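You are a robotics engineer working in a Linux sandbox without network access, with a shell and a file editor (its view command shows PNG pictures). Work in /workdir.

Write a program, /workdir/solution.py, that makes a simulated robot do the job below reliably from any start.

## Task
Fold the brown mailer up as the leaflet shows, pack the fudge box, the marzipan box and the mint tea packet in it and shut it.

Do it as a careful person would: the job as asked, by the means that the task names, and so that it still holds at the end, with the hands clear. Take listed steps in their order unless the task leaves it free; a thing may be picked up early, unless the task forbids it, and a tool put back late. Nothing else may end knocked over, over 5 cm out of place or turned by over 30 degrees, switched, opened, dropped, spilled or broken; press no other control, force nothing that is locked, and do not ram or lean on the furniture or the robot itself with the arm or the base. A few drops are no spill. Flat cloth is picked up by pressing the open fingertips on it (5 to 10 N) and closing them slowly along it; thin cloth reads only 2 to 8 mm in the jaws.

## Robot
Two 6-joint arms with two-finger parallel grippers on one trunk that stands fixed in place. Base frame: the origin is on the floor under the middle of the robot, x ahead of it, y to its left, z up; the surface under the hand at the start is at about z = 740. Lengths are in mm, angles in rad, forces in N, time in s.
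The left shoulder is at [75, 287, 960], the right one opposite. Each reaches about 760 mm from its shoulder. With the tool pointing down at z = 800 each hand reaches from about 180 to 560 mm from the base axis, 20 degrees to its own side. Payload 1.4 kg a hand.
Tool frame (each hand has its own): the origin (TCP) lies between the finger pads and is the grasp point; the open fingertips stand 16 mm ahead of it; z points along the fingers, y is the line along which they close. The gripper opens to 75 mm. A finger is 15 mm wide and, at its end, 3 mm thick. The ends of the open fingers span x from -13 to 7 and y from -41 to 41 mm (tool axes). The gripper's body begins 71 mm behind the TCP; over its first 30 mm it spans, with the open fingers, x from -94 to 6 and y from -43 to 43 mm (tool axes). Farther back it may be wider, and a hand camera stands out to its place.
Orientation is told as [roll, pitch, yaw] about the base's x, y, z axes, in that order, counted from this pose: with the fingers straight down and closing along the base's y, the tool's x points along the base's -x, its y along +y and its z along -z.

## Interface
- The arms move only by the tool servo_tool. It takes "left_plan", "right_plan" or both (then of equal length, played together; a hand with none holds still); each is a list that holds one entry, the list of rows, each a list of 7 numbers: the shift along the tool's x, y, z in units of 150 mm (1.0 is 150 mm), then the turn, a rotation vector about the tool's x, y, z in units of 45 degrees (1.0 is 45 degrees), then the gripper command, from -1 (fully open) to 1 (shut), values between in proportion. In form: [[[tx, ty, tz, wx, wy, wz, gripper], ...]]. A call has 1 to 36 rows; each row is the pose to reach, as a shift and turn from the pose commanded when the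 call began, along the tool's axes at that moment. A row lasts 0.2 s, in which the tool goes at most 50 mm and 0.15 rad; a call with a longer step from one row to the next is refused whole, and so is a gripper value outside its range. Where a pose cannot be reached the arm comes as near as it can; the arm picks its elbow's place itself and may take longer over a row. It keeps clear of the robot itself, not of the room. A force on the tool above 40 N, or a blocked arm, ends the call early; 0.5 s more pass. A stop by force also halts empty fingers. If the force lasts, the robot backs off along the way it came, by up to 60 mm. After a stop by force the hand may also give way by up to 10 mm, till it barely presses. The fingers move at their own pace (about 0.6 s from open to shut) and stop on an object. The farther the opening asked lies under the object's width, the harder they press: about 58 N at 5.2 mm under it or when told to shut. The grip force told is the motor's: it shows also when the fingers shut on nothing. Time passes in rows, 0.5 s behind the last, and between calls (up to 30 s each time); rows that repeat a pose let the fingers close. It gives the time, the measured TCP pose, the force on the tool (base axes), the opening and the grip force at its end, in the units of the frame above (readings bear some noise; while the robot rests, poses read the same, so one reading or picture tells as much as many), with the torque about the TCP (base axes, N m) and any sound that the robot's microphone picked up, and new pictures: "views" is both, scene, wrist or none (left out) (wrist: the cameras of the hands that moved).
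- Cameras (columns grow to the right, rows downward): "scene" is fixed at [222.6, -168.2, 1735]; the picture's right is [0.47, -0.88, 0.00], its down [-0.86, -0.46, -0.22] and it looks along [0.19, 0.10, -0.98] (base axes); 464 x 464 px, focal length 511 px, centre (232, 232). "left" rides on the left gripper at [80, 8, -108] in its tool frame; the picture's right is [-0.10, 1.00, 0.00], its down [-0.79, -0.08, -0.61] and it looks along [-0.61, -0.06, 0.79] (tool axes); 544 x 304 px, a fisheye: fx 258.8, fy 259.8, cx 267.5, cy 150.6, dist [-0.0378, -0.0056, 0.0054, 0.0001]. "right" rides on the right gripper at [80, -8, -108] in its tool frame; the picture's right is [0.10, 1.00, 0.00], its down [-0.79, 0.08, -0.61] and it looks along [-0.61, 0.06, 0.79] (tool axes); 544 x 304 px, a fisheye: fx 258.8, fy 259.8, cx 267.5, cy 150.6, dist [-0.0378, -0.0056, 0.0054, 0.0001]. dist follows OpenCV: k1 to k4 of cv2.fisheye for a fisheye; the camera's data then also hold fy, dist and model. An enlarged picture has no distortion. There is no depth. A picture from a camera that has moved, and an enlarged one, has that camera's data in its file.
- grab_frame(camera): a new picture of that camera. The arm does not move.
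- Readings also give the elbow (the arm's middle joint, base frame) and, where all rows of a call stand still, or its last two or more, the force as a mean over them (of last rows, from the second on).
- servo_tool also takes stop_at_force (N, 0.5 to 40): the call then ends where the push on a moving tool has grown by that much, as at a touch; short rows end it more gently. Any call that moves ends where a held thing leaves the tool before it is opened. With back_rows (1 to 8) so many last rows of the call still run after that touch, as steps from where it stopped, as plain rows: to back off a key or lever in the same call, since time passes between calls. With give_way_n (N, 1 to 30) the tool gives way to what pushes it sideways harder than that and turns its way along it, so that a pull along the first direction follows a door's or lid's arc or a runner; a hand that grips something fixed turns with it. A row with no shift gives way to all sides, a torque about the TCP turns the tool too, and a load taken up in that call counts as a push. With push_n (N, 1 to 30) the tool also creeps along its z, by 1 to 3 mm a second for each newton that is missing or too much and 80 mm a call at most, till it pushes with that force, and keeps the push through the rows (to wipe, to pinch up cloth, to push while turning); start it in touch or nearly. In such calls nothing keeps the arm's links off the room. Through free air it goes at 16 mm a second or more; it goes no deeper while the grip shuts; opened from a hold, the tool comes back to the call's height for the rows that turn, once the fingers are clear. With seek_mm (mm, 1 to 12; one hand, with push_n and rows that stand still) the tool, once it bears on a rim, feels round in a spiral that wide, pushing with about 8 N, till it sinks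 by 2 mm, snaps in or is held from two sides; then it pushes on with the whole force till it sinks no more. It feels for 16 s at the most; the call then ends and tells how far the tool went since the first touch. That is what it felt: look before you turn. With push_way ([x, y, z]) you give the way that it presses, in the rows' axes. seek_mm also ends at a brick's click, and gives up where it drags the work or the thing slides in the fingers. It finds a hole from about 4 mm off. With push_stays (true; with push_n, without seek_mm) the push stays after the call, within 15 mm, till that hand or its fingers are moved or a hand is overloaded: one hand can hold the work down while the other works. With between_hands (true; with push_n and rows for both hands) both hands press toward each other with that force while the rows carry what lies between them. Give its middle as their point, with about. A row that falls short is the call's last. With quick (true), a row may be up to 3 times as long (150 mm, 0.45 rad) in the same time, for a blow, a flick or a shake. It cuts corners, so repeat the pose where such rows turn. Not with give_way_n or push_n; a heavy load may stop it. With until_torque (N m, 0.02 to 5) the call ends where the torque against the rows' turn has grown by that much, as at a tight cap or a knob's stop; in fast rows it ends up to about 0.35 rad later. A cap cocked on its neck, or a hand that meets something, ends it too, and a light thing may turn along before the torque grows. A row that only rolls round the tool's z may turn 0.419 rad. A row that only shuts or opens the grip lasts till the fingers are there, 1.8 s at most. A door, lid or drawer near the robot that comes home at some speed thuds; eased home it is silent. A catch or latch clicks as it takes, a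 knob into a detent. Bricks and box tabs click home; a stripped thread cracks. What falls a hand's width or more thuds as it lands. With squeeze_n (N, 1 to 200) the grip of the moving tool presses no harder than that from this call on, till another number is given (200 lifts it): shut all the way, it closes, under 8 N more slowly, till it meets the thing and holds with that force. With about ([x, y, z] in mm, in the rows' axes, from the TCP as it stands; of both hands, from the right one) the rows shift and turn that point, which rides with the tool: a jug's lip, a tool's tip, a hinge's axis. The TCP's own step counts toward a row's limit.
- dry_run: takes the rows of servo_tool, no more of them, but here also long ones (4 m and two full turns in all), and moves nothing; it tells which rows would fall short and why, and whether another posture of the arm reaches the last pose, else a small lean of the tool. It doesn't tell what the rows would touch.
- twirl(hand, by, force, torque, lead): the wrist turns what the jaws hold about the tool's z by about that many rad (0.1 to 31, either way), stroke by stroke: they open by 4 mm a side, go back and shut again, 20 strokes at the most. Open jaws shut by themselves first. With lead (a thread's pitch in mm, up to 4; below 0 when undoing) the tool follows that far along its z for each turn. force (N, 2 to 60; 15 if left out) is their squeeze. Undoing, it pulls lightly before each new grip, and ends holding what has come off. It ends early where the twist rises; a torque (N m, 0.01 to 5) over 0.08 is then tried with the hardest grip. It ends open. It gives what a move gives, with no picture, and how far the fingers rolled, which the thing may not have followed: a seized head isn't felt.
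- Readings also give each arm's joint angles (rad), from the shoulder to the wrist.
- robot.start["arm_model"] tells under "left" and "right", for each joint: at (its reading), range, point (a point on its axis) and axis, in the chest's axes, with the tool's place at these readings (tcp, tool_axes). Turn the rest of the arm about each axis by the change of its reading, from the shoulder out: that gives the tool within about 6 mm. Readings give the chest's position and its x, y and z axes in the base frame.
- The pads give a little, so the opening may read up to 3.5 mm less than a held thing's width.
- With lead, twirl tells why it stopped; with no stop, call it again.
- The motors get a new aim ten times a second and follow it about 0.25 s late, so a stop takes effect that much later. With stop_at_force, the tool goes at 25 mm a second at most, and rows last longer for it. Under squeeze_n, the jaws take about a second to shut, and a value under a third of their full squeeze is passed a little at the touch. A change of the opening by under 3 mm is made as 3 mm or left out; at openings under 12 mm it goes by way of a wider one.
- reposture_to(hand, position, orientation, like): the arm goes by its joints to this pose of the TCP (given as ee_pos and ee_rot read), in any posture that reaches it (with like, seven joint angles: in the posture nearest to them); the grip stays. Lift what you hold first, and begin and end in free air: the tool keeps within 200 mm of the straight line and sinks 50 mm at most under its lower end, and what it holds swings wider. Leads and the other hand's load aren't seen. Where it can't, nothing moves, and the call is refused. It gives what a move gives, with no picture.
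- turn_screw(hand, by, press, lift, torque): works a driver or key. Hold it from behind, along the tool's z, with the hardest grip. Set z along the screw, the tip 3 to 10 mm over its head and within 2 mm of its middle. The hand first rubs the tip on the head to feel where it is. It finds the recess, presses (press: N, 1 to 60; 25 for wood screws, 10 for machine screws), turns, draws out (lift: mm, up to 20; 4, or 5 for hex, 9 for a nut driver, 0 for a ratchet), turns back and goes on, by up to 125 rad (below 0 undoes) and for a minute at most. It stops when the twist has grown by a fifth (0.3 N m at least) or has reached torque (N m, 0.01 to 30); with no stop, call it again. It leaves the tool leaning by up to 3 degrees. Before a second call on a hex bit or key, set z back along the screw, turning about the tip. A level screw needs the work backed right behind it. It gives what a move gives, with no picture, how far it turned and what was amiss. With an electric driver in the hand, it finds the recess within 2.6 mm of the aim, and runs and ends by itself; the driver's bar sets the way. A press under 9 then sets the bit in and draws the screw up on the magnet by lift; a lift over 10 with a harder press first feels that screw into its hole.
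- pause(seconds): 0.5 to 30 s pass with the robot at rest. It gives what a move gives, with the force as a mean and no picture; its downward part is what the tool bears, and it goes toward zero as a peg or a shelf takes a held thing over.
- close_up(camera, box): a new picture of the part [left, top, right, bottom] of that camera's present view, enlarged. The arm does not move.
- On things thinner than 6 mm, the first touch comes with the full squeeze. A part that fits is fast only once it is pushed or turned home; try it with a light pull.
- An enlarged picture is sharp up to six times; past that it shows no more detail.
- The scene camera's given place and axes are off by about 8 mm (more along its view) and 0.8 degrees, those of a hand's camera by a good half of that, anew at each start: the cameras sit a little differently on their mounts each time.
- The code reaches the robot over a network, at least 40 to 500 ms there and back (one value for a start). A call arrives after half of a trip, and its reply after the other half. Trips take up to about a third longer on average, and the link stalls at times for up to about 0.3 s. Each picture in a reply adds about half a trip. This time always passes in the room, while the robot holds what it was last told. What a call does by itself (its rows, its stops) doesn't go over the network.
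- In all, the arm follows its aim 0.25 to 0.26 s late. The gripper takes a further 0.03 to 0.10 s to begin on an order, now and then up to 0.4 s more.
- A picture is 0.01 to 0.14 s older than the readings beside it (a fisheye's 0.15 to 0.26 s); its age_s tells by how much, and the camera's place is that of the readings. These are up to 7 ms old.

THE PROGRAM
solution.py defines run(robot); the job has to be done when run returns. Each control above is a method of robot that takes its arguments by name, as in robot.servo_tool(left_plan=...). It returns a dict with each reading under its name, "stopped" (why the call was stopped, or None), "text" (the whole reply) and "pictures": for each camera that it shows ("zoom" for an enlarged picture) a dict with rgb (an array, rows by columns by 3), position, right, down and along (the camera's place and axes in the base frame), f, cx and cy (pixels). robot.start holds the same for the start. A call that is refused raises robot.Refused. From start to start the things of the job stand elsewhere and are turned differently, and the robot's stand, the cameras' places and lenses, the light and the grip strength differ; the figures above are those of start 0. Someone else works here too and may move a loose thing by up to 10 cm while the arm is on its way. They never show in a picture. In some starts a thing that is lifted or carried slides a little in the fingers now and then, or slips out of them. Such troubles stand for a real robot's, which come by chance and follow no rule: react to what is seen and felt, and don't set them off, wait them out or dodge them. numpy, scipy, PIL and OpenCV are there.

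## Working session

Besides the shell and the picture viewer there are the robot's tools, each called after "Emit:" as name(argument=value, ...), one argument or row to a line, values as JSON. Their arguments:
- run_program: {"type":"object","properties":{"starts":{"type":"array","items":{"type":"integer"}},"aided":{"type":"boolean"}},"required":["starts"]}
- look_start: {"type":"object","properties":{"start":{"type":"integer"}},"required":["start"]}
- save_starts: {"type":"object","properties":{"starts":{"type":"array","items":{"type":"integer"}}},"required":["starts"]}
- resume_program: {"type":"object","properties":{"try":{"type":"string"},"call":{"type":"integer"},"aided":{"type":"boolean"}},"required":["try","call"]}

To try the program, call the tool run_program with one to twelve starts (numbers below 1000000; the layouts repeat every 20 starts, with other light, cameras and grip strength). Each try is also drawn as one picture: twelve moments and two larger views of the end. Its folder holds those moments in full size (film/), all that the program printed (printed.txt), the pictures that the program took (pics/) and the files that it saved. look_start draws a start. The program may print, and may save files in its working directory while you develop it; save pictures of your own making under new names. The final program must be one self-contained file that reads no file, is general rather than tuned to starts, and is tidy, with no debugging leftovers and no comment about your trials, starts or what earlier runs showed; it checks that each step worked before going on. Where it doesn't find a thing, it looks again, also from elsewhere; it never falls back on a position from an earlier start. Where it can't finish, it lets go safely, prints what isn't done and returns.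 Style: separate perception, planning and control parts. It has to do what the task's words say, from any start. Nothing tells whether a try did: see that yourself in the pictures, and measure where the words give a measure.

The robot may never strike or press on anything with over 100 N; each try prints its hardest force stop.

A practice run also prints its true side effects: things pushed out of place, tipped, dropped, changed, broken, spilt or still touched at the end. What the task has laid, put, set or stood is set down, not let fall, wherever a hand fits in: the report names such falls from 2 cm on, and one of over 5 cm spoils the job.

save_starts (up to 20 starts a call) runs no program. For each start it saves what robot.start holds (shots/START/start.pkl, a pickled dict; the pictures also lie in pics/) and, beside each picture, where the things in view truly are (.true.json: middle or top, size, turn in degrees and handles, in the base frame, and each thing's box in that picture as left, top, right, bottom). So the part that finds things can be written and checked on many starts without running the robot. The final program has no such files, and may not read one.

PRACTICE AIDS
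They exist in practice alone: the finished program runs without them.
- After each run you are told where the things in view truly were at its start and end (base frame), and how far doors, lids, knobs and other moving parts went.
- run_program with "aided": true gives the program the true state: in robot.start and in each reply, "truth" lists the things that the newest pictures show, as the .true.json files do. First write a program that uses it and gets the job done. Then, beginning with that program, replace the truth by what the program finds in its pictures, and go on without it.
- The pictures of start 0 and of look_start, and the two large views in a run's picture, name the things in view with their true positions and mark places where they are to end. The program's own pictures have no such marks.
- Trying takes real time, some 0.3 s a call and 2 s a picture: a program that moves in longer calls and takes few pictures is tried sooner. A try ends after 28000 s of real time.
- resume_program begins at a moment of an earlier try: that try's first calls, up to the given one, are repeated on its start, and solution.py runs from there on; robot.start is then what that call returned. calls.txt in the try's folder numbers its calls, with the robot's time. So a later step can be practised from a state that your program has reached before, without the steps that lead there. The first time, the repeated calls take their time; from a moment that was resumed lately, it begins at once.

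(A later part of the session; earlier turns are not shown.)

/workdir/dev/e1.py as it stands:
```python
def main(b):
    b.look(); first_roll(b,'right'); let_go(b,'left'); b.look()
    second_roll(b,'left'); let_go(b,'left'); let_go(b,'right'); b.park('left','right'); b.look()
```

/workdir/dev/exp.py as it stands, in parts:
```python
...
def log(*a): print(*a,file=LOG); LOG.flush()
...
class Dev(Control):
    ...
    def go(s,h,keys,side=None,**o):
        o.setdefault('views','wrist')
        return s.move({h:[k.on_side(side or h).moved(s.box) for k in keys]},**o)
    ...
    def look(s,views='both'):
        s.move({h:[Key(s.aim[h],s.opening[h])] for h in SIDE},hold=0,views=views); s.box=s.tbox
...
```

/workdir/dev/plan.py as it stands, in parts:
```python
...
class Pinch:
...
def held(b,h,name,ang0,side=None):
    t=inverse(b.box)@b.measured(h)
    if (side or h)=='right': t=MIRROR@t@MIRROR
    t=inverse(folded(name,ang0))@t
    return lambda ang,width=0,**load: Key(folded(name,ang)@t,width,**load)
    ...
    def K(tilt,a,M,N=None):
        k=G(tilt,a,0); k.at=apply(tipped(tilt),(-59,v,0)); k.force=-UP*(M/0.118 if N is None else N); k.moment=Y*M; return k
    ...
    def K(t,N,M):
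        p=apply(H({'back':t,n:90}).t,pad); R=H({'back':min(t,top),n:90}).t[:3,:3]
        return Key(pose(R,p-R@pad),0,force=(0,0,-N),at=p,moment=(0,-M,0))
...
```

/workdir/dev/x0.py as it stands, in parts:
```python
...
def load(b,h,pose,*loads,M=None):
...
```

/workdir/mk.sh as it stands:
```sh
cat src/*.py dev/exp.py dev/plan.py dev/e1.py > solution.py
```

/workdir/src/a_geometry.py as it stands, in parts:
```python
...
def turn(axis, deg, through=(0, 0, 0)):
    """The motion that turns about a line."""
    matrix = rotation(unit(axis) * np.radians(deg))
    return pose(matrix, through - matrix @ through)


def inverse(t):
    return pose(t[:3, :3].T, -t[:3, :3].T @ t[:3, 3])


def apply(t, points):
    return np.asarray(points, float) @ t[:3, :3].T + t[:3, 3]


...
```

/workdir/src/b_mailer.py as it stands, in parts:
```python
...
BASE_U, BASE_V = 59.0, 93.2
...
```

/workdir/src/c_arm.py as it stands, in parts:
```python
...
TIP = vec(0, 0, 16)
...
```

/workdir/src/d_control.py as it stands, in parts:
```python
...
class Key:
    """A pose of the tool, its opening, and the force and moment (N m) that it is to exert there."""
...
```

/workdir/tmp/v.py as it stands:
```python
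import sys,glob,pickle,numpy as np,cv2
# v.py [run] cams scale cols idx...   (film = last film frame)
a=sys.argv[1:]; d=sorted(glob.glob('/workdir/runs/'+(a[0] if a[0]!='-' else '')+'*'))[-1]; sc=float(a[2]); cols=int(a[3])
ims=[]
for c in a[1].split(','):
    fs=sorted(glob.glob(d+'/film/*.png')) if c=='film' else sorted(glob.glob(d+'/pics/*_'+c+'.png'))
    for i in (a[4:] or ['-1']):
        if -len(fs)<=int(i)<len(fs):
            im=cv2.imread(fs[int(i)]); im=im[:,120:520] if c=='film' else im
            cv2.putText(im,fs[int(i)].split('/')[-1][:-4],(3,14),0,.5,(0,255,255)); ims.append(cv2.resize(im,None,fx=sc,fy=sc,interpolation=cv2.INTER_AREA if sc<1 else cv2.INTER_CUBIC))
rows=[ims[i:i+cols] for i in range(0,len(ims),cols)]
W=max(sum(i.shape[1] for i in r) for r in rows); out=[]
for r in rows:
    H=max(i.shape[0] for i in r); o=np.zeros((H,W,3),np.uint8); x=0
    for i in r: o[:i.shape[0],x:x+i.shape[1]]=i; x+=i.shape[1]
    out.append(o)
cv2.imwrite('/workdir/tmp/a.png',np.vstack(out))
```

```bash
cd /workdir; python3 - <<'E'
import pickle
s,rec=pickle.load(open('/workdir/runs/071_start5/rec.pkl','rb')); print(rec[2]['text'][:900])
E
sed -i "s/b.look(); first_roll/b.look(); b.pause(1.3); first_roll/" dev/e1.py; sh mk.sh
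```

```text
clock: 326.0
left_ee_pos: [363.6, 137.4, 758.8]
left_ee_rot: [-0.098, -0.436, -0.096]
left_wrist_force: [4.5, -1.2, 3.3]
left_wrist_torque: [-0.19, -0.12, 0.22]
left_width: 1.6
left_finger_force: 51.8
left_joint angles: [0.48, 0.438, 0.0, 2.321, -0.058, 1.639, 0.347]
left_elbow: [177.0, 238.9, 1199.0]
right_ee_pos: [346.0, -231.8, 771.0]
right_ee_rot: [0.866, -0.089, -0.262]
right_wrist_force: [0.0, -0.9, 2.8]
right_wrist_torque: [-0.05, 0.04, 0.0]
right_width: 0.0
right_finger_force: 40.5
right_joint angles: [-0.216, 0.588, 0.0, 2.314, 0.098, 0.71, 0.068]
right_elbow: [222.9, -336.0, 1180.1]
left joints allow a turn about the tool's z of: [2.443, -1.745]
chest position: [0.0, 0.1, 960.2]
chest axes: [[1.0, 0.0, 0.0001], [0.0, 1.0, 0.0], [-0.0001, 0.0, 1.0]]
stops so far: 1, the hardest at 42 N
```

Emit:
resume_program(
  try="068_start5",
  call=119,
  aided=true,
)

```text
start 5: the program ran to its end; ended at 383 s after 33 calls; force stops 1, the hardest at 40 N; side effects: gift box is still touched; gift box right back ear is still touched; gift box left back ear is still touched; gift box left side is still touched; picture: runs/072_start5/film.png
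truly, at the start (base frame, mm): brown mailer middle [386.0, 24.0, 741.0], turned -97.0 degrees; fudge box middle [598.0, 234.0, 749.0], turned -13.0 degrees; brown mailer inside top [390.0, 23.0, 743.0], turned -97.0 degrees; marzipan box middle [415.0, -254.0, 749.0], turned -15.0 degrees; mint tea packet middle [544.0, -218.0, 749.0], turned 103.0 degrees; waste strainer middle [361.0, 481.0, 765.0], turned -90.0 degrees; waste bowl middle [361.0, 571.0, 780.0], turned -90.0 degrees; brown mailer right inner wall middle [362.0, -169.0, 741.0], turned to 0.0 degrees (shut 90.0, open 0.0); brown mailer right front ear middle [283.0, -80.0, 741.0], turned to -0.0 degrees (shut 90.0, open 0.0); brown mailer right wall top middle [366.0, -135.0, 741.0], turned to 0.0 degrees (shut 90.0, open 0.0); brown mailer right outer wall middle [370.0, -100.0, 741.0], turned to -0.0 degrees (shut 90.0, open 0.0); thumb screw middle [451.0, 481.0, 779.0], turned -90.0 degrees; brown mailer right back ear middle [460.0, -103.0, 741.0], turned to 0.0 degrees (shut 90.0, open 0.0); waste gasket middle [451.0, 571.0, 765.0], turned -90.0 degrees; brown mailer front wall middle [297.0, 35.0, 741.0], turned to 0.0 degrees (shut 90.0, open 0.0); long slat middle [461.0, -353.0, 770.0], turned -180.0 degrees
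truly, at the end (base frame, mm): brown mailer middle [315.0, 28.0, 742.0], turned -99.0 degrees; fudge box middle [598.0, 234.0, 749.0], turned -13.0 degrees; marzipan box middle [415.0, -254.0, 749.0], turned -15.0 degrees; mint tea packet middle [544.0, -218.0, 749.0], turned 103.0 degrees; brown mailer left outer wall middle [335.0, 152.0, 741.0], turned to -0.0 degrees (shut 90.0, open 0.0); brown mailer left back ear middle [391.0, 111.0, 781.0], turned to 82.4 degrees (shut 90.0, open 0.0); brown mailer left front ear middle [293.0, 127.0, 775.0], turned to 81.7 degrees (shut 90.0, open 0.0); brown mailer right outer wall middle [295.0, -95.0, 742.0], turned to 0.6 degrees (shut 90.0, open 0.0); brown mailer left wall top middle [341.0, 186.0, 742.0], turned to 0.1 degrees (shut 90.0, open 0.0); brown mailer right front ear middle [264.0, -57.0, 775.0], turned to 83.6 degrees (shut 90.0, open 0.0); brown mailer right wall top middle [290.0, -129.0, 742.0], turned to -0.0 degrees (shut 90.0, open 0.0); brown mailer back wall middle [395.0, 15.0, 764.0], turned to 45.3 degrees (shut 90.0, open 0.0); brown mailer left inner wall middle [346.0, 220.0, 742.0], turned to 0.0 degrees (shut 90.0, open 0.0); brown mailer right lid wing middle [441.0, -99.0, 827.0], turned to 0.3 degrees (shut 90.0, open 0.0); brown mailer right inner wall middle [284.0, -163.0, 742.0], turned to 0.0 degrees (shut 90.0, open 0.0); brown mailer front wall middle [253.0, 39.0, 772.0], turned to 82.0 degrees (shut 90.0, open 0.0)
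truly, parts that move: brown mailer right inner wall turns from 90 (shut) to 0 (open) degrees: 0 at the start, 0 to 0 on the way, 0 at the end; brown mailer right front ear turns from 90 (shut) to 0 (open) degrees: -0 at the start, -0 to 83.8 on the way, 83.6 at the end; brown mailer right wall top turns from 90 (shut) to 0 (open) degrees: 0 at the start, 0 to 0 on the way, -0 at the end; brown mailer right outer wall turns from 90 (shut) to 0 (open) degrees: -0 at the start, -0 to 0.6 on the way, 0.6 at the end; brown mailer right back ear turns from 90 (shut) to 0 (open) degrees: 0 at the start, 0 to 93.5 on the way, 93.5 at the end; brown mailer front wall turns from 90 (shut) to 0 (open) degrees: 0 at the start, 0 to 82.2 on the way, 82 at the end; brown mailer left back ear turns from 90 (shut) to 0 (open) degrees: 90.2 at the start, 81.8 to 92.9 on the way, 82.4 at the end; brown mailer left front ear turns from 90 (shut) to 0 (open) degrees: 85.3 at the start, 80 to 85.3 on the way, 81.7 at the end
```

```bash
cd /workdir; ./lg "" 170
```

```text
resume 0.7 068_
120 L[19 89 19] r12 F[0 1 17] w2/52 R[-12 -432 244] r1 F[-1 0 0] w75/0 M[360 27 741]-9 t0
121 M[360 27 741]-9 t0
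122 R[28 -246 20] r1 F[-1 0 2] w0/40 M[360 27 741]-9 t0
123 L[-8 109 4] r4 F[-1 1 6] w2/52 Lbe=82 M[347 43 741]2 t0 back=47
124 R[27 -211 22] r1 F[3 -2 -4] w0/40 M[346 43 741]1 t0
125 L[-10 95 5] r3 F[-3 2 5] w1/52 Lbe=90 M[323 39 741]-10 t0
126 R[4 -84 83] r1 F[-1 -2 5] w60/0 M[322 41 741]-11 t0
127 R[-7 -79 35] r1 F[-1 -4 1] w29/0 M[321 41 741]-11 t0
128 R[13 -89 16] r1 F[-3 -2 2] w22/0 M[321 41 741]-11 t0
129 R[18 -86 18] r3 F[0 3 -0] w2/52 M[322 41 742]-11 t0
130 R[17 -86 18] r2 F[-1 -2 0] w3/13 M[323 41 742]-10 t0
131 R[19 -88 16] r2 F[-4 -1 12] w3/13 M[323 41 742]-10 t0
132 R[20 -88 12] r5 F[-6 1 17] w3/14 M[323 40 742]-10 t0
133 R[20 -89 10] r7 F[-6 1 14] w3/14 M[323 40 742]-10 t0
134 R[19 -90 8] r9 F[-1 1 17] w3/14 M[323 40 742]-10 t0
135 R[19 -91 4] r9 F[-2 2 18] w3/14 M[323 40 742]-10 t0
136 R[20 -86 14] r1 F[0 2 -1] w2/52 Lbe=93 M[322 41 744]-11 t2 Rbe=87
137 L[-10 85 86] r0 F[3 -1 -2] w30/0 Lbe=86 M[322 36 744]-11 t2
138 L[-11 85 86] r1 F[2 0 -3] w30/0 R[63 -96 14] r1 F[1 0 -0] w2/52 M[322 36 744]-11 t2
139 L[26 246 21] r1 F[0 1 2] w0/36 M[322 36 744]-11 t2
140 R[57 -109 7] r6 F[-1 3 9] w2/52 M[320 25 742]-14 t0 Rbe=83
141 L[27 213 17] r1 F[4 3 -3] w0/36 M[320 25 742]-14 t0
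142 R[58 -98 7] r5 F[2 -3 7] w2/52 M[312 26 742]-6 t0 Rbe=93
143 L[1 85 79] r1 F[0 2 2] w60/0 M[311 25 742]-6 t0
144 L[-17 79 28] r1 F[-4 2 2] w29/0 M[311 25 742]-6 t0
145 L[10 87 13] r1 F[-3 1 3] w22/0 Lfe=82 M[311 25 742]-6 t0
146 L[16 83 17] r3 F[0 -2 1] w2/52 M[312 26 742]-7 t1
147 L[16 84 16] r3 F[0 -2 -0] w2/13 M[312 26 742]-7 t1
148 L[19 86 13] r3 F[-6 1 13] w2/13 M[314 28 742]-8 t0
149 L[20 87 10] r6 F[-7 0 14] w2/14 M[315 28 742]-9 t0
150 L[18 88 4] r7 F[-2 -1 10] w2/8 M[315 28 742]-9 t0
151 L[17 89 1] r9 F[-8 -1 25] w2/8 M[315 28 741]-9 t0
152 L[21 87 4] r0 F[-10 3 21] w2/9 row 4 (left hand): limit at 40 N (the M[315 28 742]-9 t0 ^^^^^^^^^^^^^^^ File "solution.py", line 406, in call if 'passed its limit' in
```

```bash
cd /workdir; cat > dev/e1.py <<'E'
def main(b):
    b.look(); o='left'; n='left back ear'
    H=held(b,o,n,{'back':92.3,n:89}); K=lambda f=0,t=0,m=0: Key(turn(X,-t,(0,BASE_V,0))@H({'back':86,n:89}).t,0,force=(0,-f,-20),at=(59,85,0),moment=(m,-.6,0))
    log(apply(inverse(b.box)@b.aim[o],TIP))
    for t in (0,3,6,9,12): b.go(o,[K(0,t)]); log(apply(inverse(b.box)@b.aim[o],TIP))
E
sh mk.sh
```

```text
(no output)
```

Emit:
resume_program(
  try="068_start5",
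  call=119,
  aided=true,
)

```text
start 5: the program ran to its end; ended at 327 s after 6 calls; force stops 0; side effects: gift box left back ear is still touched; gift box left side is still touched; picture: runs/073_start5/film.png
truly, at the start (base frame, mm): brown mailer middle [386.0, 24.0, 741.0], turned -97.0 degrees; fudge box middle [598.0, 234.0, 749.0], turned -13.0 degrees; brown mailer inside top [390.0, 23.0, 743.0], turned -97.0 degrees; marzipan box middle [415.0, -254.0, 749.0], turned -15.0 degrees; mint tea packet middle [544.0, -218.0, 749.0], turned 103.0 degrees; waste strainer middle [361.0, 481.0, 765.0], turned -90.0 degrees; waste bowl middle [361.0, 571.0, 780.0], turned -90.0 degrees; brown mailer right inner wall middle [362.0, -169.0, 741.0], turned to 0.0 degrees (shut 90.0, open 0.0); brown mailer right front ear middle [283.0, -80.0, 741.0], turned to -0.0 degrees (shut 90.0, open 0.0); brown mailer right wall top middle [366.0, -135.0, 741.0], turned to 0.0 degrees (shut 90.0, open 0.0); brown mailer right outer wall middle [370.0, -100.0, 741.0], turned to -0.0 degrees (shut 90.0, open 0.0); thumb screw middle [451.0, 481.0, 779.0], turned -90.0 degrees; brown mailer right back ear middle [460.0, -103.0, 741.0], turned to 0.0 degrees (shut 90.0, open 0.0); waste gasket middle [451.0, 571.0, 765.0], turned -90.0 degrees; brown mailer front wall middle [297.0, 35.0, 741.0], turned to 0.0 degrees (shut 90.0, open 0.0); long slat middle [461.0, -353.0, 770.0], turned -180.0 degrees
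truly, at the end (base frame, mm): brown mailer middle [340.0, 39.0, 742.0], turned -90.0 degrees; fudge box middle [598.0, 234.0, 749.0], turned -13.0 degrees; brown mailer inside top [344.0, 39.0, 743.0], turned -90.0 degrees; marzipan box middle [415.0, -254.0, 749.0], turned -15.0 degrees; mint tea packet middle [544.0, -218.0, 749.0], turned 103.0 degrees; brown mailer left outer wall middle [341.0, 164.0, 741.0], turned to 0.0 degrees (shut 90.0, open 0.0); brown mailer left back ear middle [400.0, 134.0, 781.0], turned to 78.8 degrees (shut 90.0, open 0.0); brown mailer left front ear middle [304.0, 131.0, 775.0], turned to 85.2 degrees (shut 90.0, open 0.0); brown mailer left wall top middle [341.0, 199.0, 742.0], turned to 0.0 degrees (shut 90.0, open 0.0); brown mailer left inner wall middle [341.0, 233.0, 742.0], turned to 0.0 degrees (shut 90.0, open 0.0); brown mailer back wall middle [420.0, 38.0, 765.0], turned to 48.7 degrees (shut 90.0, open 0.0); brown mailer front wall middle [277.0, 39.0, 772.0], turned to 82.2 degrees (shut 90.0, open 0.0); brown mailer left lid wing middle [480.0, 143.0, 832.0], turned to 0.1 degrees (shut 90.0, open 0.0); brown mailer lid middle [479.0, 38.0, 831.0], turned to -0.7 degrees (shut 90.0, open 0.0); brown mailer right back ear middle [399.0, -52.0, 782.0], turned to 87.7 degrees (shut 90.0, open 0.0); brown mailer right front ear middle [303.0, -54.0, 775.0], turned to 83.7 degrees (shut 90.0, open 0.0)
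truly, parts that move: brown mailer right inner wall turns from 90 (shut) to 0 (open) degrees: 0 at the start, 0 to 0 on the way, 0 at the end; brown mailer right front ear turns from 90 (shut) to 0 (open) degrees: -0 at the start, -0 to 83.8 on the way, 83.7 at the end; brown mailer right wall top turns from 90 (shut) to 0 (open) degrees: 0 at the start, 0 to 0 on the way, 0 at the end; brown mailer right outer wall turns from 90 (shut) to 0 (open) degrees: -0 at the start, -0 to -0 on the way, -0 at the end; brown mailer right back ear turns from 90 (shut) to 0 (open) degrees: 0 at the start, 0 to 87.8 on the way, 87.7 at the end; brown mailer front wall turns from 90 (shut) to 0 (open) degrees: 0 at the start, 0 to 82.2 on the way, 82.2 at the end; brown mailer left back ear turns from 90 (shut) to 0 (open) degrees: 90.2 at the start, 78.8 to 91.4 on the way, 78.8 at the end; brown mailer left front ear turns from 90 (shut) to 0 (open) degrees: 85.3 at the start, 85.2 to 85.3 on the way, 85.2 at the end
```

```bash
cd /workdir; ./lg "" 170; python3 tmp/v.py - left 0.8 3 -6 -5 -4 -3 -2 -1
```

```text
resume 0.7 068_
120 L[19 89 19] r12 F[0 1 17] w2/52 R[-12 -432 244] r1 F[-1 0 0] w75/0 M[360 27 741]-9 t0 [-29.7 105.6 -5.5]
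121 L[26 90 22] r11 F[-3 0 21] w2/52 M[361 27 742]-10 t0 back=87 [-20.9 103.1 2.3]
122 L[25 92 22] r11 F[-1 -2 19] w2/52 Lout=2 M[362 27 745]-10 t2 [-22.4 106.4 1.6]
123 L[-7 105 5] r4 F[0 -1 7] w5/0 Lbe=84 Lout=0 M[342 39 741]0 t0 back=58 lid=0 [-23.6 109.4 0.7]
124 L[-8 106 4] r4 F[4 -3 4] w1/52 Lbe=81 M[340 39 742]0 t0 back=49 [-24.6 112.3 -0.4]
125 L[-9 107 4] r4 F[3 -2 7] w1/52 Lbe=79 M[340 39 742]0 t0 [-25.1 114.8 -1.6]
```

```bash
cd /workdir && ls && cat mk.sh lg && wc -l src/* dev/*
```

```text
dev
lg
mk.sh
pics
runs
shots
solution.py
src
start0
tmp
cat src/*.py dev/exp.py dev/plan.py dev/e1.py > solution.py
#!/bin/bash
d=$(ls -d /workdir/runs/${1}* | tail -1); python3 - $d ${2:-220} <<'P'
import sys,re
d=sys.argv[1]; t=open(d+'/log.txt').read()
calls={}
try:
    for l in open(d+'/calls.txt'):
        w=l.split()
        if len(w)>3 and w[0].isdigit(): calls.setdefault(w[1],w[0])
except Exception: pass
t=re.sub(r' +',' ',t.replace('\n',' ')).replace('[ ','[').replace(' ]',']').replace('. ',' ').replace('.]',']').replace('-0 ','0 ')
for l in t.split('#'):
    m=re.match(r'(\d+\.\d) ',l)
    if m:
        c=min(calls,key=lambda k:abs(float(k)-float(m[1]))) if calls else None
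        l=(calls[c] if c else m[1])+l[m.end()-1:]
    if l.strip(): print(l[:int(sys.argv[2])].rstrip())
P
   93 src/a_geometry.py
   67 src/b_mailer.py
   93 src/c_arm.py
  107 src/d_control.py
    5 dev/e1.py
    9 dev/e_lift.py
   60 dev/exp.py
   33 dev/lib.py
  245 dev/plan.py
  267 dev/x0.py
  979 total
```

```bash
cd /workdir && cat src/a_geometry.py src/b_mailer.py src/c_arm.py src/d_control.py
```

```text
"""Fold the brown mailer, pack three things in it and shut it.

Lengths are in mm, forces in N and angles in degrees unless a name says otherwise.
A pose is a 4 x 4 matrix.
"""
import re

import cv2
import numpy as np
from scipy import ndimage
from scipy.spatial.transform import Rotation

# ---------------------------------------------------------------- geometry

X, Y, UP = np.eye(3)
TABLE_Z = 740.0
FINGERS_DOWN = np.diag([-1.0, 1.0, -1.0])
SIDE = {"left": 1, "right": -1}
OTHER = {"left": "right", "right": "left"}


def vec(*values):
    return np.array(values, float)


def unit(v):
    return np.asarray(v, float) / np.linalg.norm(v)


def sin(deg):
    return np.sin(np.radians(deg))


def cos(deg):
    return np.cos(np.radians(deg))


def wrap(deg, period=360.0):
    return (deg + period / 2) % period - period / 2


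def rotation(rotvec):
    return cv2.Rodrigues(np.asarray(rotvec, float))[0]


def rotvec_of(matrix):
    return Rotation.from_matrix(matrix[:3, :3]).as_rotvec()


def pose(matrix=np.eye(3), position=(0, 0, 0)):
    out = np.eye(4)
    out[:3, :3] = matrix
    out[:3, 3] = position
    return out


def shift(*offset):
    return pose(position=np.ravel(offset))


def turn(axis, deg, through=(0, 0, 0)):
    """The motion that turns about a line."""
    matrix = rotation(unit(axis) * np.radians(deg))
    return pose(matrix, through - matrix @ through)


def inverse(t):
    return pose(t[:3, :3].T, -t[:3, :3].T @ t[:3, 3])


def apply(t, points):
    return np.asarray(points, float) @ t[:3, :3].T + t[:3, 3]


def blend(a, b, part):
    matrix = a[:3, :3] @ rotation(part * rotvec_of(a[:3, :3].T @ b[:3, :3]))
    return pose(matrix, a[:3, 3] + part * (b[:3, 3] - a[:3, 3]))


def on_table(x, y, yaw):
    return shift(x, y, TABLE_Z) @ turn(UP, yaw)


def yaw_of(t):
    return np.degrees(np.arctan2(t[1, 0] - t[0, 1], t[0, 0] + t[1, 1]))


def tool_pose(point, along, closing, tool_point=(0, 0, 16)):
    """The tool pose that puts tool_point at point, with the fingers pointing along a direction."""
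    z = unit(along)
    y = unit(closing - z * np.dot(closing, z))
    matrix = np.column_stack([np.cross(y, z), y, z])
    return pose(matrix, point - matrix @ tool_point)


# ---------------------------------------------------------------- the mailer's build
# Mailer axes: u towards the lid, v to the left, z up from the table. Panels are given as they lie flat.

CARD = 3.0
BASE_U, BASE_V = 59.0, 93.2
EAR_V, WING_V = 89.8, 82.4
WALL_TOP_V, INNER_V, SIDE_EDGE_V = 156.2, 163.1, 223.0
FRONT_EDGE_U, LID_U, FLAP_U, FLAP_EDGE_U = -121.0, 122.0, 235.0, 290.0


class Panel:
    """A flat piece of the blank, hinged to its parent along a crease."""

    def __init__(self, parent, crease, outward, outline):
        self.parent = parent
        self.crease = vec(*crease, CARD / 2)
        self.outward = vec(*outward, 0)
        self.axis = np.cross(self.outward, UP)
        self.outline = np.array(outline, float)
        if cv2.contourArea(self.outline.astype(np.float32), True) < 0:
            self.outline = self.outline[::-1]


def both_halves(half):
    return half + [(u, -v) for u, v in reversed(half)]


def build_panels():
    notch = [(FRONT_EDGE_U + 10.5 * sin(a), 10.5 * cos(a)) for a in (0, 36, 72)]
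    panels = {
        "base": Panel(None, (0, 0), (1, 0), both_halves([(-BASE_U, BASE_V), (BASE_U, BASE_V)])),
        "front": Panel("base", (-BASE_U, 0), (-1, 0), both_halves([(-BASE_U, EAR_V), (FRONT_EDGE_U, EAR_V)] + notch)),
        "back": Panel("base", (BASE_U, 0), (1, 0), both_halves([(BASE_U, EAR_V), (LID_U, EAR_V)])),
        "lid": Panel("back", (LID_U, 0), (1, 0), both_halves([(LID_U, WING_V), (FLAP_U, WING_V)])),
        "flap": Panel("lid", (FLAP_U, 0), (1, 0), both_halves([(FLAP_U, 77), (272, 77), (281, 74.5), (287.5, 68),
                                                               (FLAP_EDGE_U, 59)])),
    }
    ear = [(61.5, EAR_V), (61.5, 139), (66, 144), (102.5, 144), (117, 120), (119.5, EAR_V)]
    wing = [(124, WING_V), (130, 100), (150, 122), (174, 135), (213, 135), (229, WING_V)]
    outer = [(-61, BASE_V), (-61, WALL_TOP_V), (61, WALL_TOP_V), (61, BASE_V)]
    top = [(-61, WALL_TOP_V), (-61, INNER_V), (61, INNER_V), (61, WALL_TOP_V)]
    inner = [(-57, INNER_V), (-54, SIDE_EDGE_V), (54, SIDE_EDGE_V), (57, INNER_V)]
    for side, s in SIDE.items():
        for name, parent, crease_u, crease_v, outline in (
                ("front ear", "front", -90, EAR_V, [(-u, v) for u, v in ear]),
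                ("back ear", "back", 90, EAR_V, ear),
                ("wing", "lid", 180, WING_V, wing),
                ("outer", "base", 0, BASE_V, outer),
                ("top", f"{side} outer", 0, WALL_TOP_V, top),
                ("inner", f"{side} top", 0, INNER_V, inner)):
            panels[f"{side} {name}"] = Panel(parent, (crease_u, s * crease_v), (0, s), [(u, s * v) for u, v in outline])
    return panels


PANELS = build_panels()


def folded(name, angles):
    """The motion that takes a panel from flat to its place at these crease angles, in the mailer's axes."""
    t = np.eye(4)
    while PANELS[name].parent:
        panel = PANELS[name]
        t = turn(panel.axis, angles.get(name, 0.0), panel.crease) @ t
        name = panel.parent
    return t


# ---------------------------------------------------------------- the robot's build

JOINTS = [0, 1, 3, 4, 5, 6]
STIFFNESS = vec(320, 320, 320, 15, 15, 10)
TRUNK_FRONT, TRUNK_TOP = 140.0, 862.0
REACH_MARGIN = 0.015
TIP = vec(0, 0, 16)
HAND_BALLS = np.array([(x, s * y, z, radius) for s in (1, -1) for x, y, z, radius in
                       ((-10, 42, -15, 32), (-40, 20, -85, 66), (100, 28, -108, 12), (100, 28, -142, 12))], float)


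class Arm:
    """Kinematics of one arm."""

    def __init__(self, start, hand):
        model = start["arm_model"][hand]
        chest = vec(*start["chest position"])
        self.at = np.array(model["at"], float)[JOINTS]
        self.range = np.array(model["range"], float)[JOINTS]
        self.points = np.array(model["point"], float)[JOINTS] + chest
        self.axes = np.array([unit(model["axis"][j]) for j in JOINTS])
        self.tool = pose(Rotation.from_matrix(np.array(model["tool_axes"], float).T).as_matrix(), model["tcp"] + chest)
        self.home = vec(0, 0, 1, 1, 1, 0) * np.pi / 2
        self.home_tool, points, axes = self.forward(self.home)
        self.signs = np.sign([axes[0, 2], axes[4, 0], axes[5, 2]])
        self.shoulder = points[0]
        wrist = vec(points[5, 0], points[5, 1], points[4, 2])
        self.wrist_in_tool = apply(inverse(self.home_tool), wrist)
        links = np.diff(np.vstack([points[:4], wrist]), axis=0)
        self.links = links[:, 0] + 1j * links[:, 2]

    def forward(self, q):
        """The tool's pose, and each joint's point and axis."""
        t, points, axes = np.eye(4), [], []
        for point, axis, angle in zip(self.points, self.axes, q - self.at):
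            points.append(apply(t, point))
            axes.append(t[:3, :3] @ axis)
            t = t @ turn(axis, np.degrees(angle), point)
        return t @ self.tool, np.array(points), np.array(axes)

    def solve(self, t):
        """The joint angles for a pose, and their least distance (rad) to a limit: below 0 out of reach."""
        wrist = apply(t, self.wrist_in_tool) - self.shoulder
        azimuth = np.arctan2(wrist[1], wrist[0])
        m = rotation(-azimuth * UP) @ t[:3, :3] @ self.home_tool[:3, :3].T
        pitch = np.arctan2(m[0, 2], m[2, 2])
        swing, roll = -np.arcsin(np.clip(m[1, 2], -1, 1)), np.arctan2(m[1, 0], m[1, 1])
        base, upper, fore, last = self.links
        goal = np.hypot(wrist[0], wrist[1]) + 1j * wrist[2] - base - last * np.exp(-1j * pitch)
        bend = (abs(goal) ** 2 - abs(upper) ** 2 - abs(fore) ** 2) / (2 * abs(upper * fore))
        elbow = np.arccos(np.clip(bend, -1, 1)) + np.angle(fore / upper)
        lift = np.angle((upper + fore * np.exp(-1j * elbow)) / goal)
        q = self.home + vec(self.signs[0] * azimuth, lift, elbow, pitch - lift - elbow,
                            self.signs[1] * swing, self.signs[2] * roll)
        return q, min((q - self.range[:, 0]).min(), (self.range[:, 1] - q).min(), 3 * (0.97 - bend))

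    def room(self, t):
        """How far (rad) a pose stays from the joints' limits and from the trunk; below 0 it is out of reach."""
        q, margin = self.solve(t)
        points = np.vstack([apply(t, HAND_BALLS[:, :3]), self.forward(q)[1][3:5]])
        radii = np.r_[HAND_BALLS[:, 3], 59, 49]
        gaps = np.hypot(np.maximum(points[:, 0] - TRUNK_FRONT, 0), np.maximum(points[:, 2] - TRUNK_TOP, 0)) - radii
        return min(margin, gaps.min() / 200)

    def eased(self, t):
        """The pose, leant about the fingertips as little as the reach demands."""
        if self.room(t) > REACH_MARGIN:
            return t
        tip = apply(t, TIP)
        for deg in range(3, 40, 3):
            best = max((turn(vec(cos(way), sin(way), 0), deg, tip) @ t for way in range(0, 360, 45)), key=self.room)
            if self.room(best) > REACH_MARGIN:
                return best
        return t

    def loaded(self, t, force, at, moment):
        """The pose to command so that the soft joints, held at t, exert a force and a moment (N m)."""
        q, _ = self.solve(t)
        here, points, axes = self.forward(q)
        torque = np.cross(axes, at - points) @ force / 1000 + axes @ moment
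        return self.forward(q + torque / STIFFNESS)[0] @ inverse(here) @ t


def hand_corners(width):
    """Corners of the fingers, the gripper's body and its camera, in the tool's axes."""
    finger = [(-7, 0, 16), (6, 0, 16), (-7, 2.5, 16), (6, 2.5, 16), (-38, 7, -17), (6, 7, -17),
              (-55, 14, -38), (-95, 24, -57), (6, 24, -60)]
    fingers = [(x, s * (width / 2 + y), z) for x, y, z in finger for s in (1, -1)]
    body = [(x, y, z) for x in (-100, 6) for y in (-45, 45) for z in (-71, -110)]
    camera = [(x, y, z) for x in (70, 100) for y in (-28, 28) for z in (-108, -142)]
    return np.array(fingers + body + camera, float)


# ---------------------------------------------------------------- control

OPEN = 75.0
SAG = vec(0, 0, 2)
MIRROR = np.diag([1.0, -1.0, 1.0, 1.0])


class Key:
    """A pose of the tool, its opening, and the force and moment (N m) that it is to exert there."""

    def __init__(self, t, width, force=(0, 0, 0), at=None, moment=(0, 0, 0)):
        self.t, self.width = t, width
        self.force, self.moment = vec(*force), vec(*moment)
        self.at = apply(t, (0, 0, 16)) if at is None else vec(*at)

    def moved(self, motion):
        matrix = motion[:3, :3]
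        return Key(motion @ self.t, self.width, matrix @ self.force, apply(motion, self.at), matrix @ self.moment)

    def on_side(self, side):
        """Keys are planned for the left side; the right side gets their mirror image."""
        if side == "left":
            return self
        flip = vec(1, -1, 1)
        return Key(MIRROR @ self.t @ MIRROR, self.width, flip * self.force, flip * self.at, -flip * self.moment)


class Control:
    """Turns key poses into rows for the servo tool and keeps the latest readings."""

    def __init__(self, robot):
        self.robot, self.reading = robot, robot.start
        self.arms = {hand: Arm(robot.start, hand) for hand in SIDE}
        self.aim = {hand: self.measured(hand) for hand in SIDE}
        self.opening = {hand: self.width(hand) for hand in SIDE}

    def measured(self, hand):
        matrix = Rotation.from_euler("xyz", self.reading[hand + "_ee_rot"]).as_matrix() @ FINGERS_DOWN
        return pose(matrix, self.reading[hand + "_ee_pos"])

    def width(self, hand):
        return self.reading[hand + "_width"]

    def force(self, hand):
        return vec(*self.reading[hand + "_wrist_force"])

    def resync(self, hand):
        """In free air the hand rests near its command: what lies beyond the joints' friction is a lost count."""
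        here, aim = self.measured(hand), self.aim[hand]
        off = here[:3, 3] + SAG - aim[:3, 3]
        twist = rotvec_of(here @ inverse(aim))
        self.aim[hand] = pose(rotation(twist - np.clip(twist, -0.012, 0.012)) @ aim[:3, :3],
                              aim[:3, 3] + off - np.clip(off, -1.5, 1.5))

    def between(self, stations, step):
        """Rows that lead from the present aim through the stations, none longer than a step."""
        rows = {hand: [(self.aim[hand], self.opening[hand])] for hand in stations}
        for index in range(max(len(way) for way in stations.values())):
            goals = {hand: way[min(index, len(way) - 1)] for hand, way in stations.items()}
            ways = [inverse(rows[hand][-1][0]) @ goal for hand, (goal, _) in goals.items()]
            count = int(np.ceil(max(max(np.linalg.norm(way[:3, 3]) / step, np.linalg.norm(rotvec_of(way)) / 0.13, 1)
                                    for way in ways) - 1e-6))
            for hand, (goal, width) in goals.items():
                origin = rows[hand][-1][0]
                rows[hand] += [(blend(origin, goal, (k + 1) / count), width) for k in range(count)]
        return {hand: way[1:] for hand, way in rows.items()}

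    def rows(self, plans, step, hold):
        """The poses and openings, row by row and all within reach, that lead each hand through its keys."""
        rows = {hand: [(self.arms[hand].loaded(key.t, key.force, key.at, key.moment), key.width) for key in keys]
                for hand, keys in plans.items()}
        for _ in range(2):
            eased = {hand: [(self.arms[hand].eased(t), width) for t, width in way] for hand, way in rows.items()}
            rows = self.between(eased, step)
        return {hand: way + way[-1:] * hold for hand, way in rows.items()}

    def call(self, rows, **options):
        for hand, way in rows.items():
            ways = [(inverse(self.aim[hand]) @ t, width) for t, width in way]
            options[hand + "_plan"] = [[[*(t[:3, 3] / 150), *(rotvec_of(t) / (np.pi / 4)), 1 - 2 * width / OPEN]
                                        for t, width in ways]]
        self.reading = self.robot.servo_tool(**options)
        for hand, way in rows.items():
            self.aim[hand], self.opening[hand] = way[-1]
        short = [hand for hand in rows if any(name.startswith(hand + " hand out of") for name in self.reading)]
        for hand in SIDE if self.reading["stopped"] else short:
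            self.aim[hand] = self.measured(hand)
        return not (self.reading["stopped"] or short)

    def move(self, plans, step=30.0, hold=1, views="none", free=False, **options):
        """Leads the hands through their keys; tells whether they got to the end."""
        rows = self.rows(plans, step, hold)
        standing = {hand: [(self.aim[hand], self.opening[hand])] for hand in SIDE if hand not in plans}
        while any(rows.values()):
            last = all(len(way) <= 36 for way in rows.values())
            if self.call({hand: way[:36] for hand, way in rows.items()}, views=views if last else "none", **options):
                rows = {hand: way[36:] for hand, way in rows.items()}
                continue
            slip = re.search(r"row (\d+).*left the tool", self.reading["stopped"] or "")
            if not slip:
                return False
            rows = self.between({**standing, **{hand: way[int(slip[1]) - 1:] for hand, way in rows.items()}}, step)
        for hand in plans if free else ():
            self.resync(hand)
        return True
```

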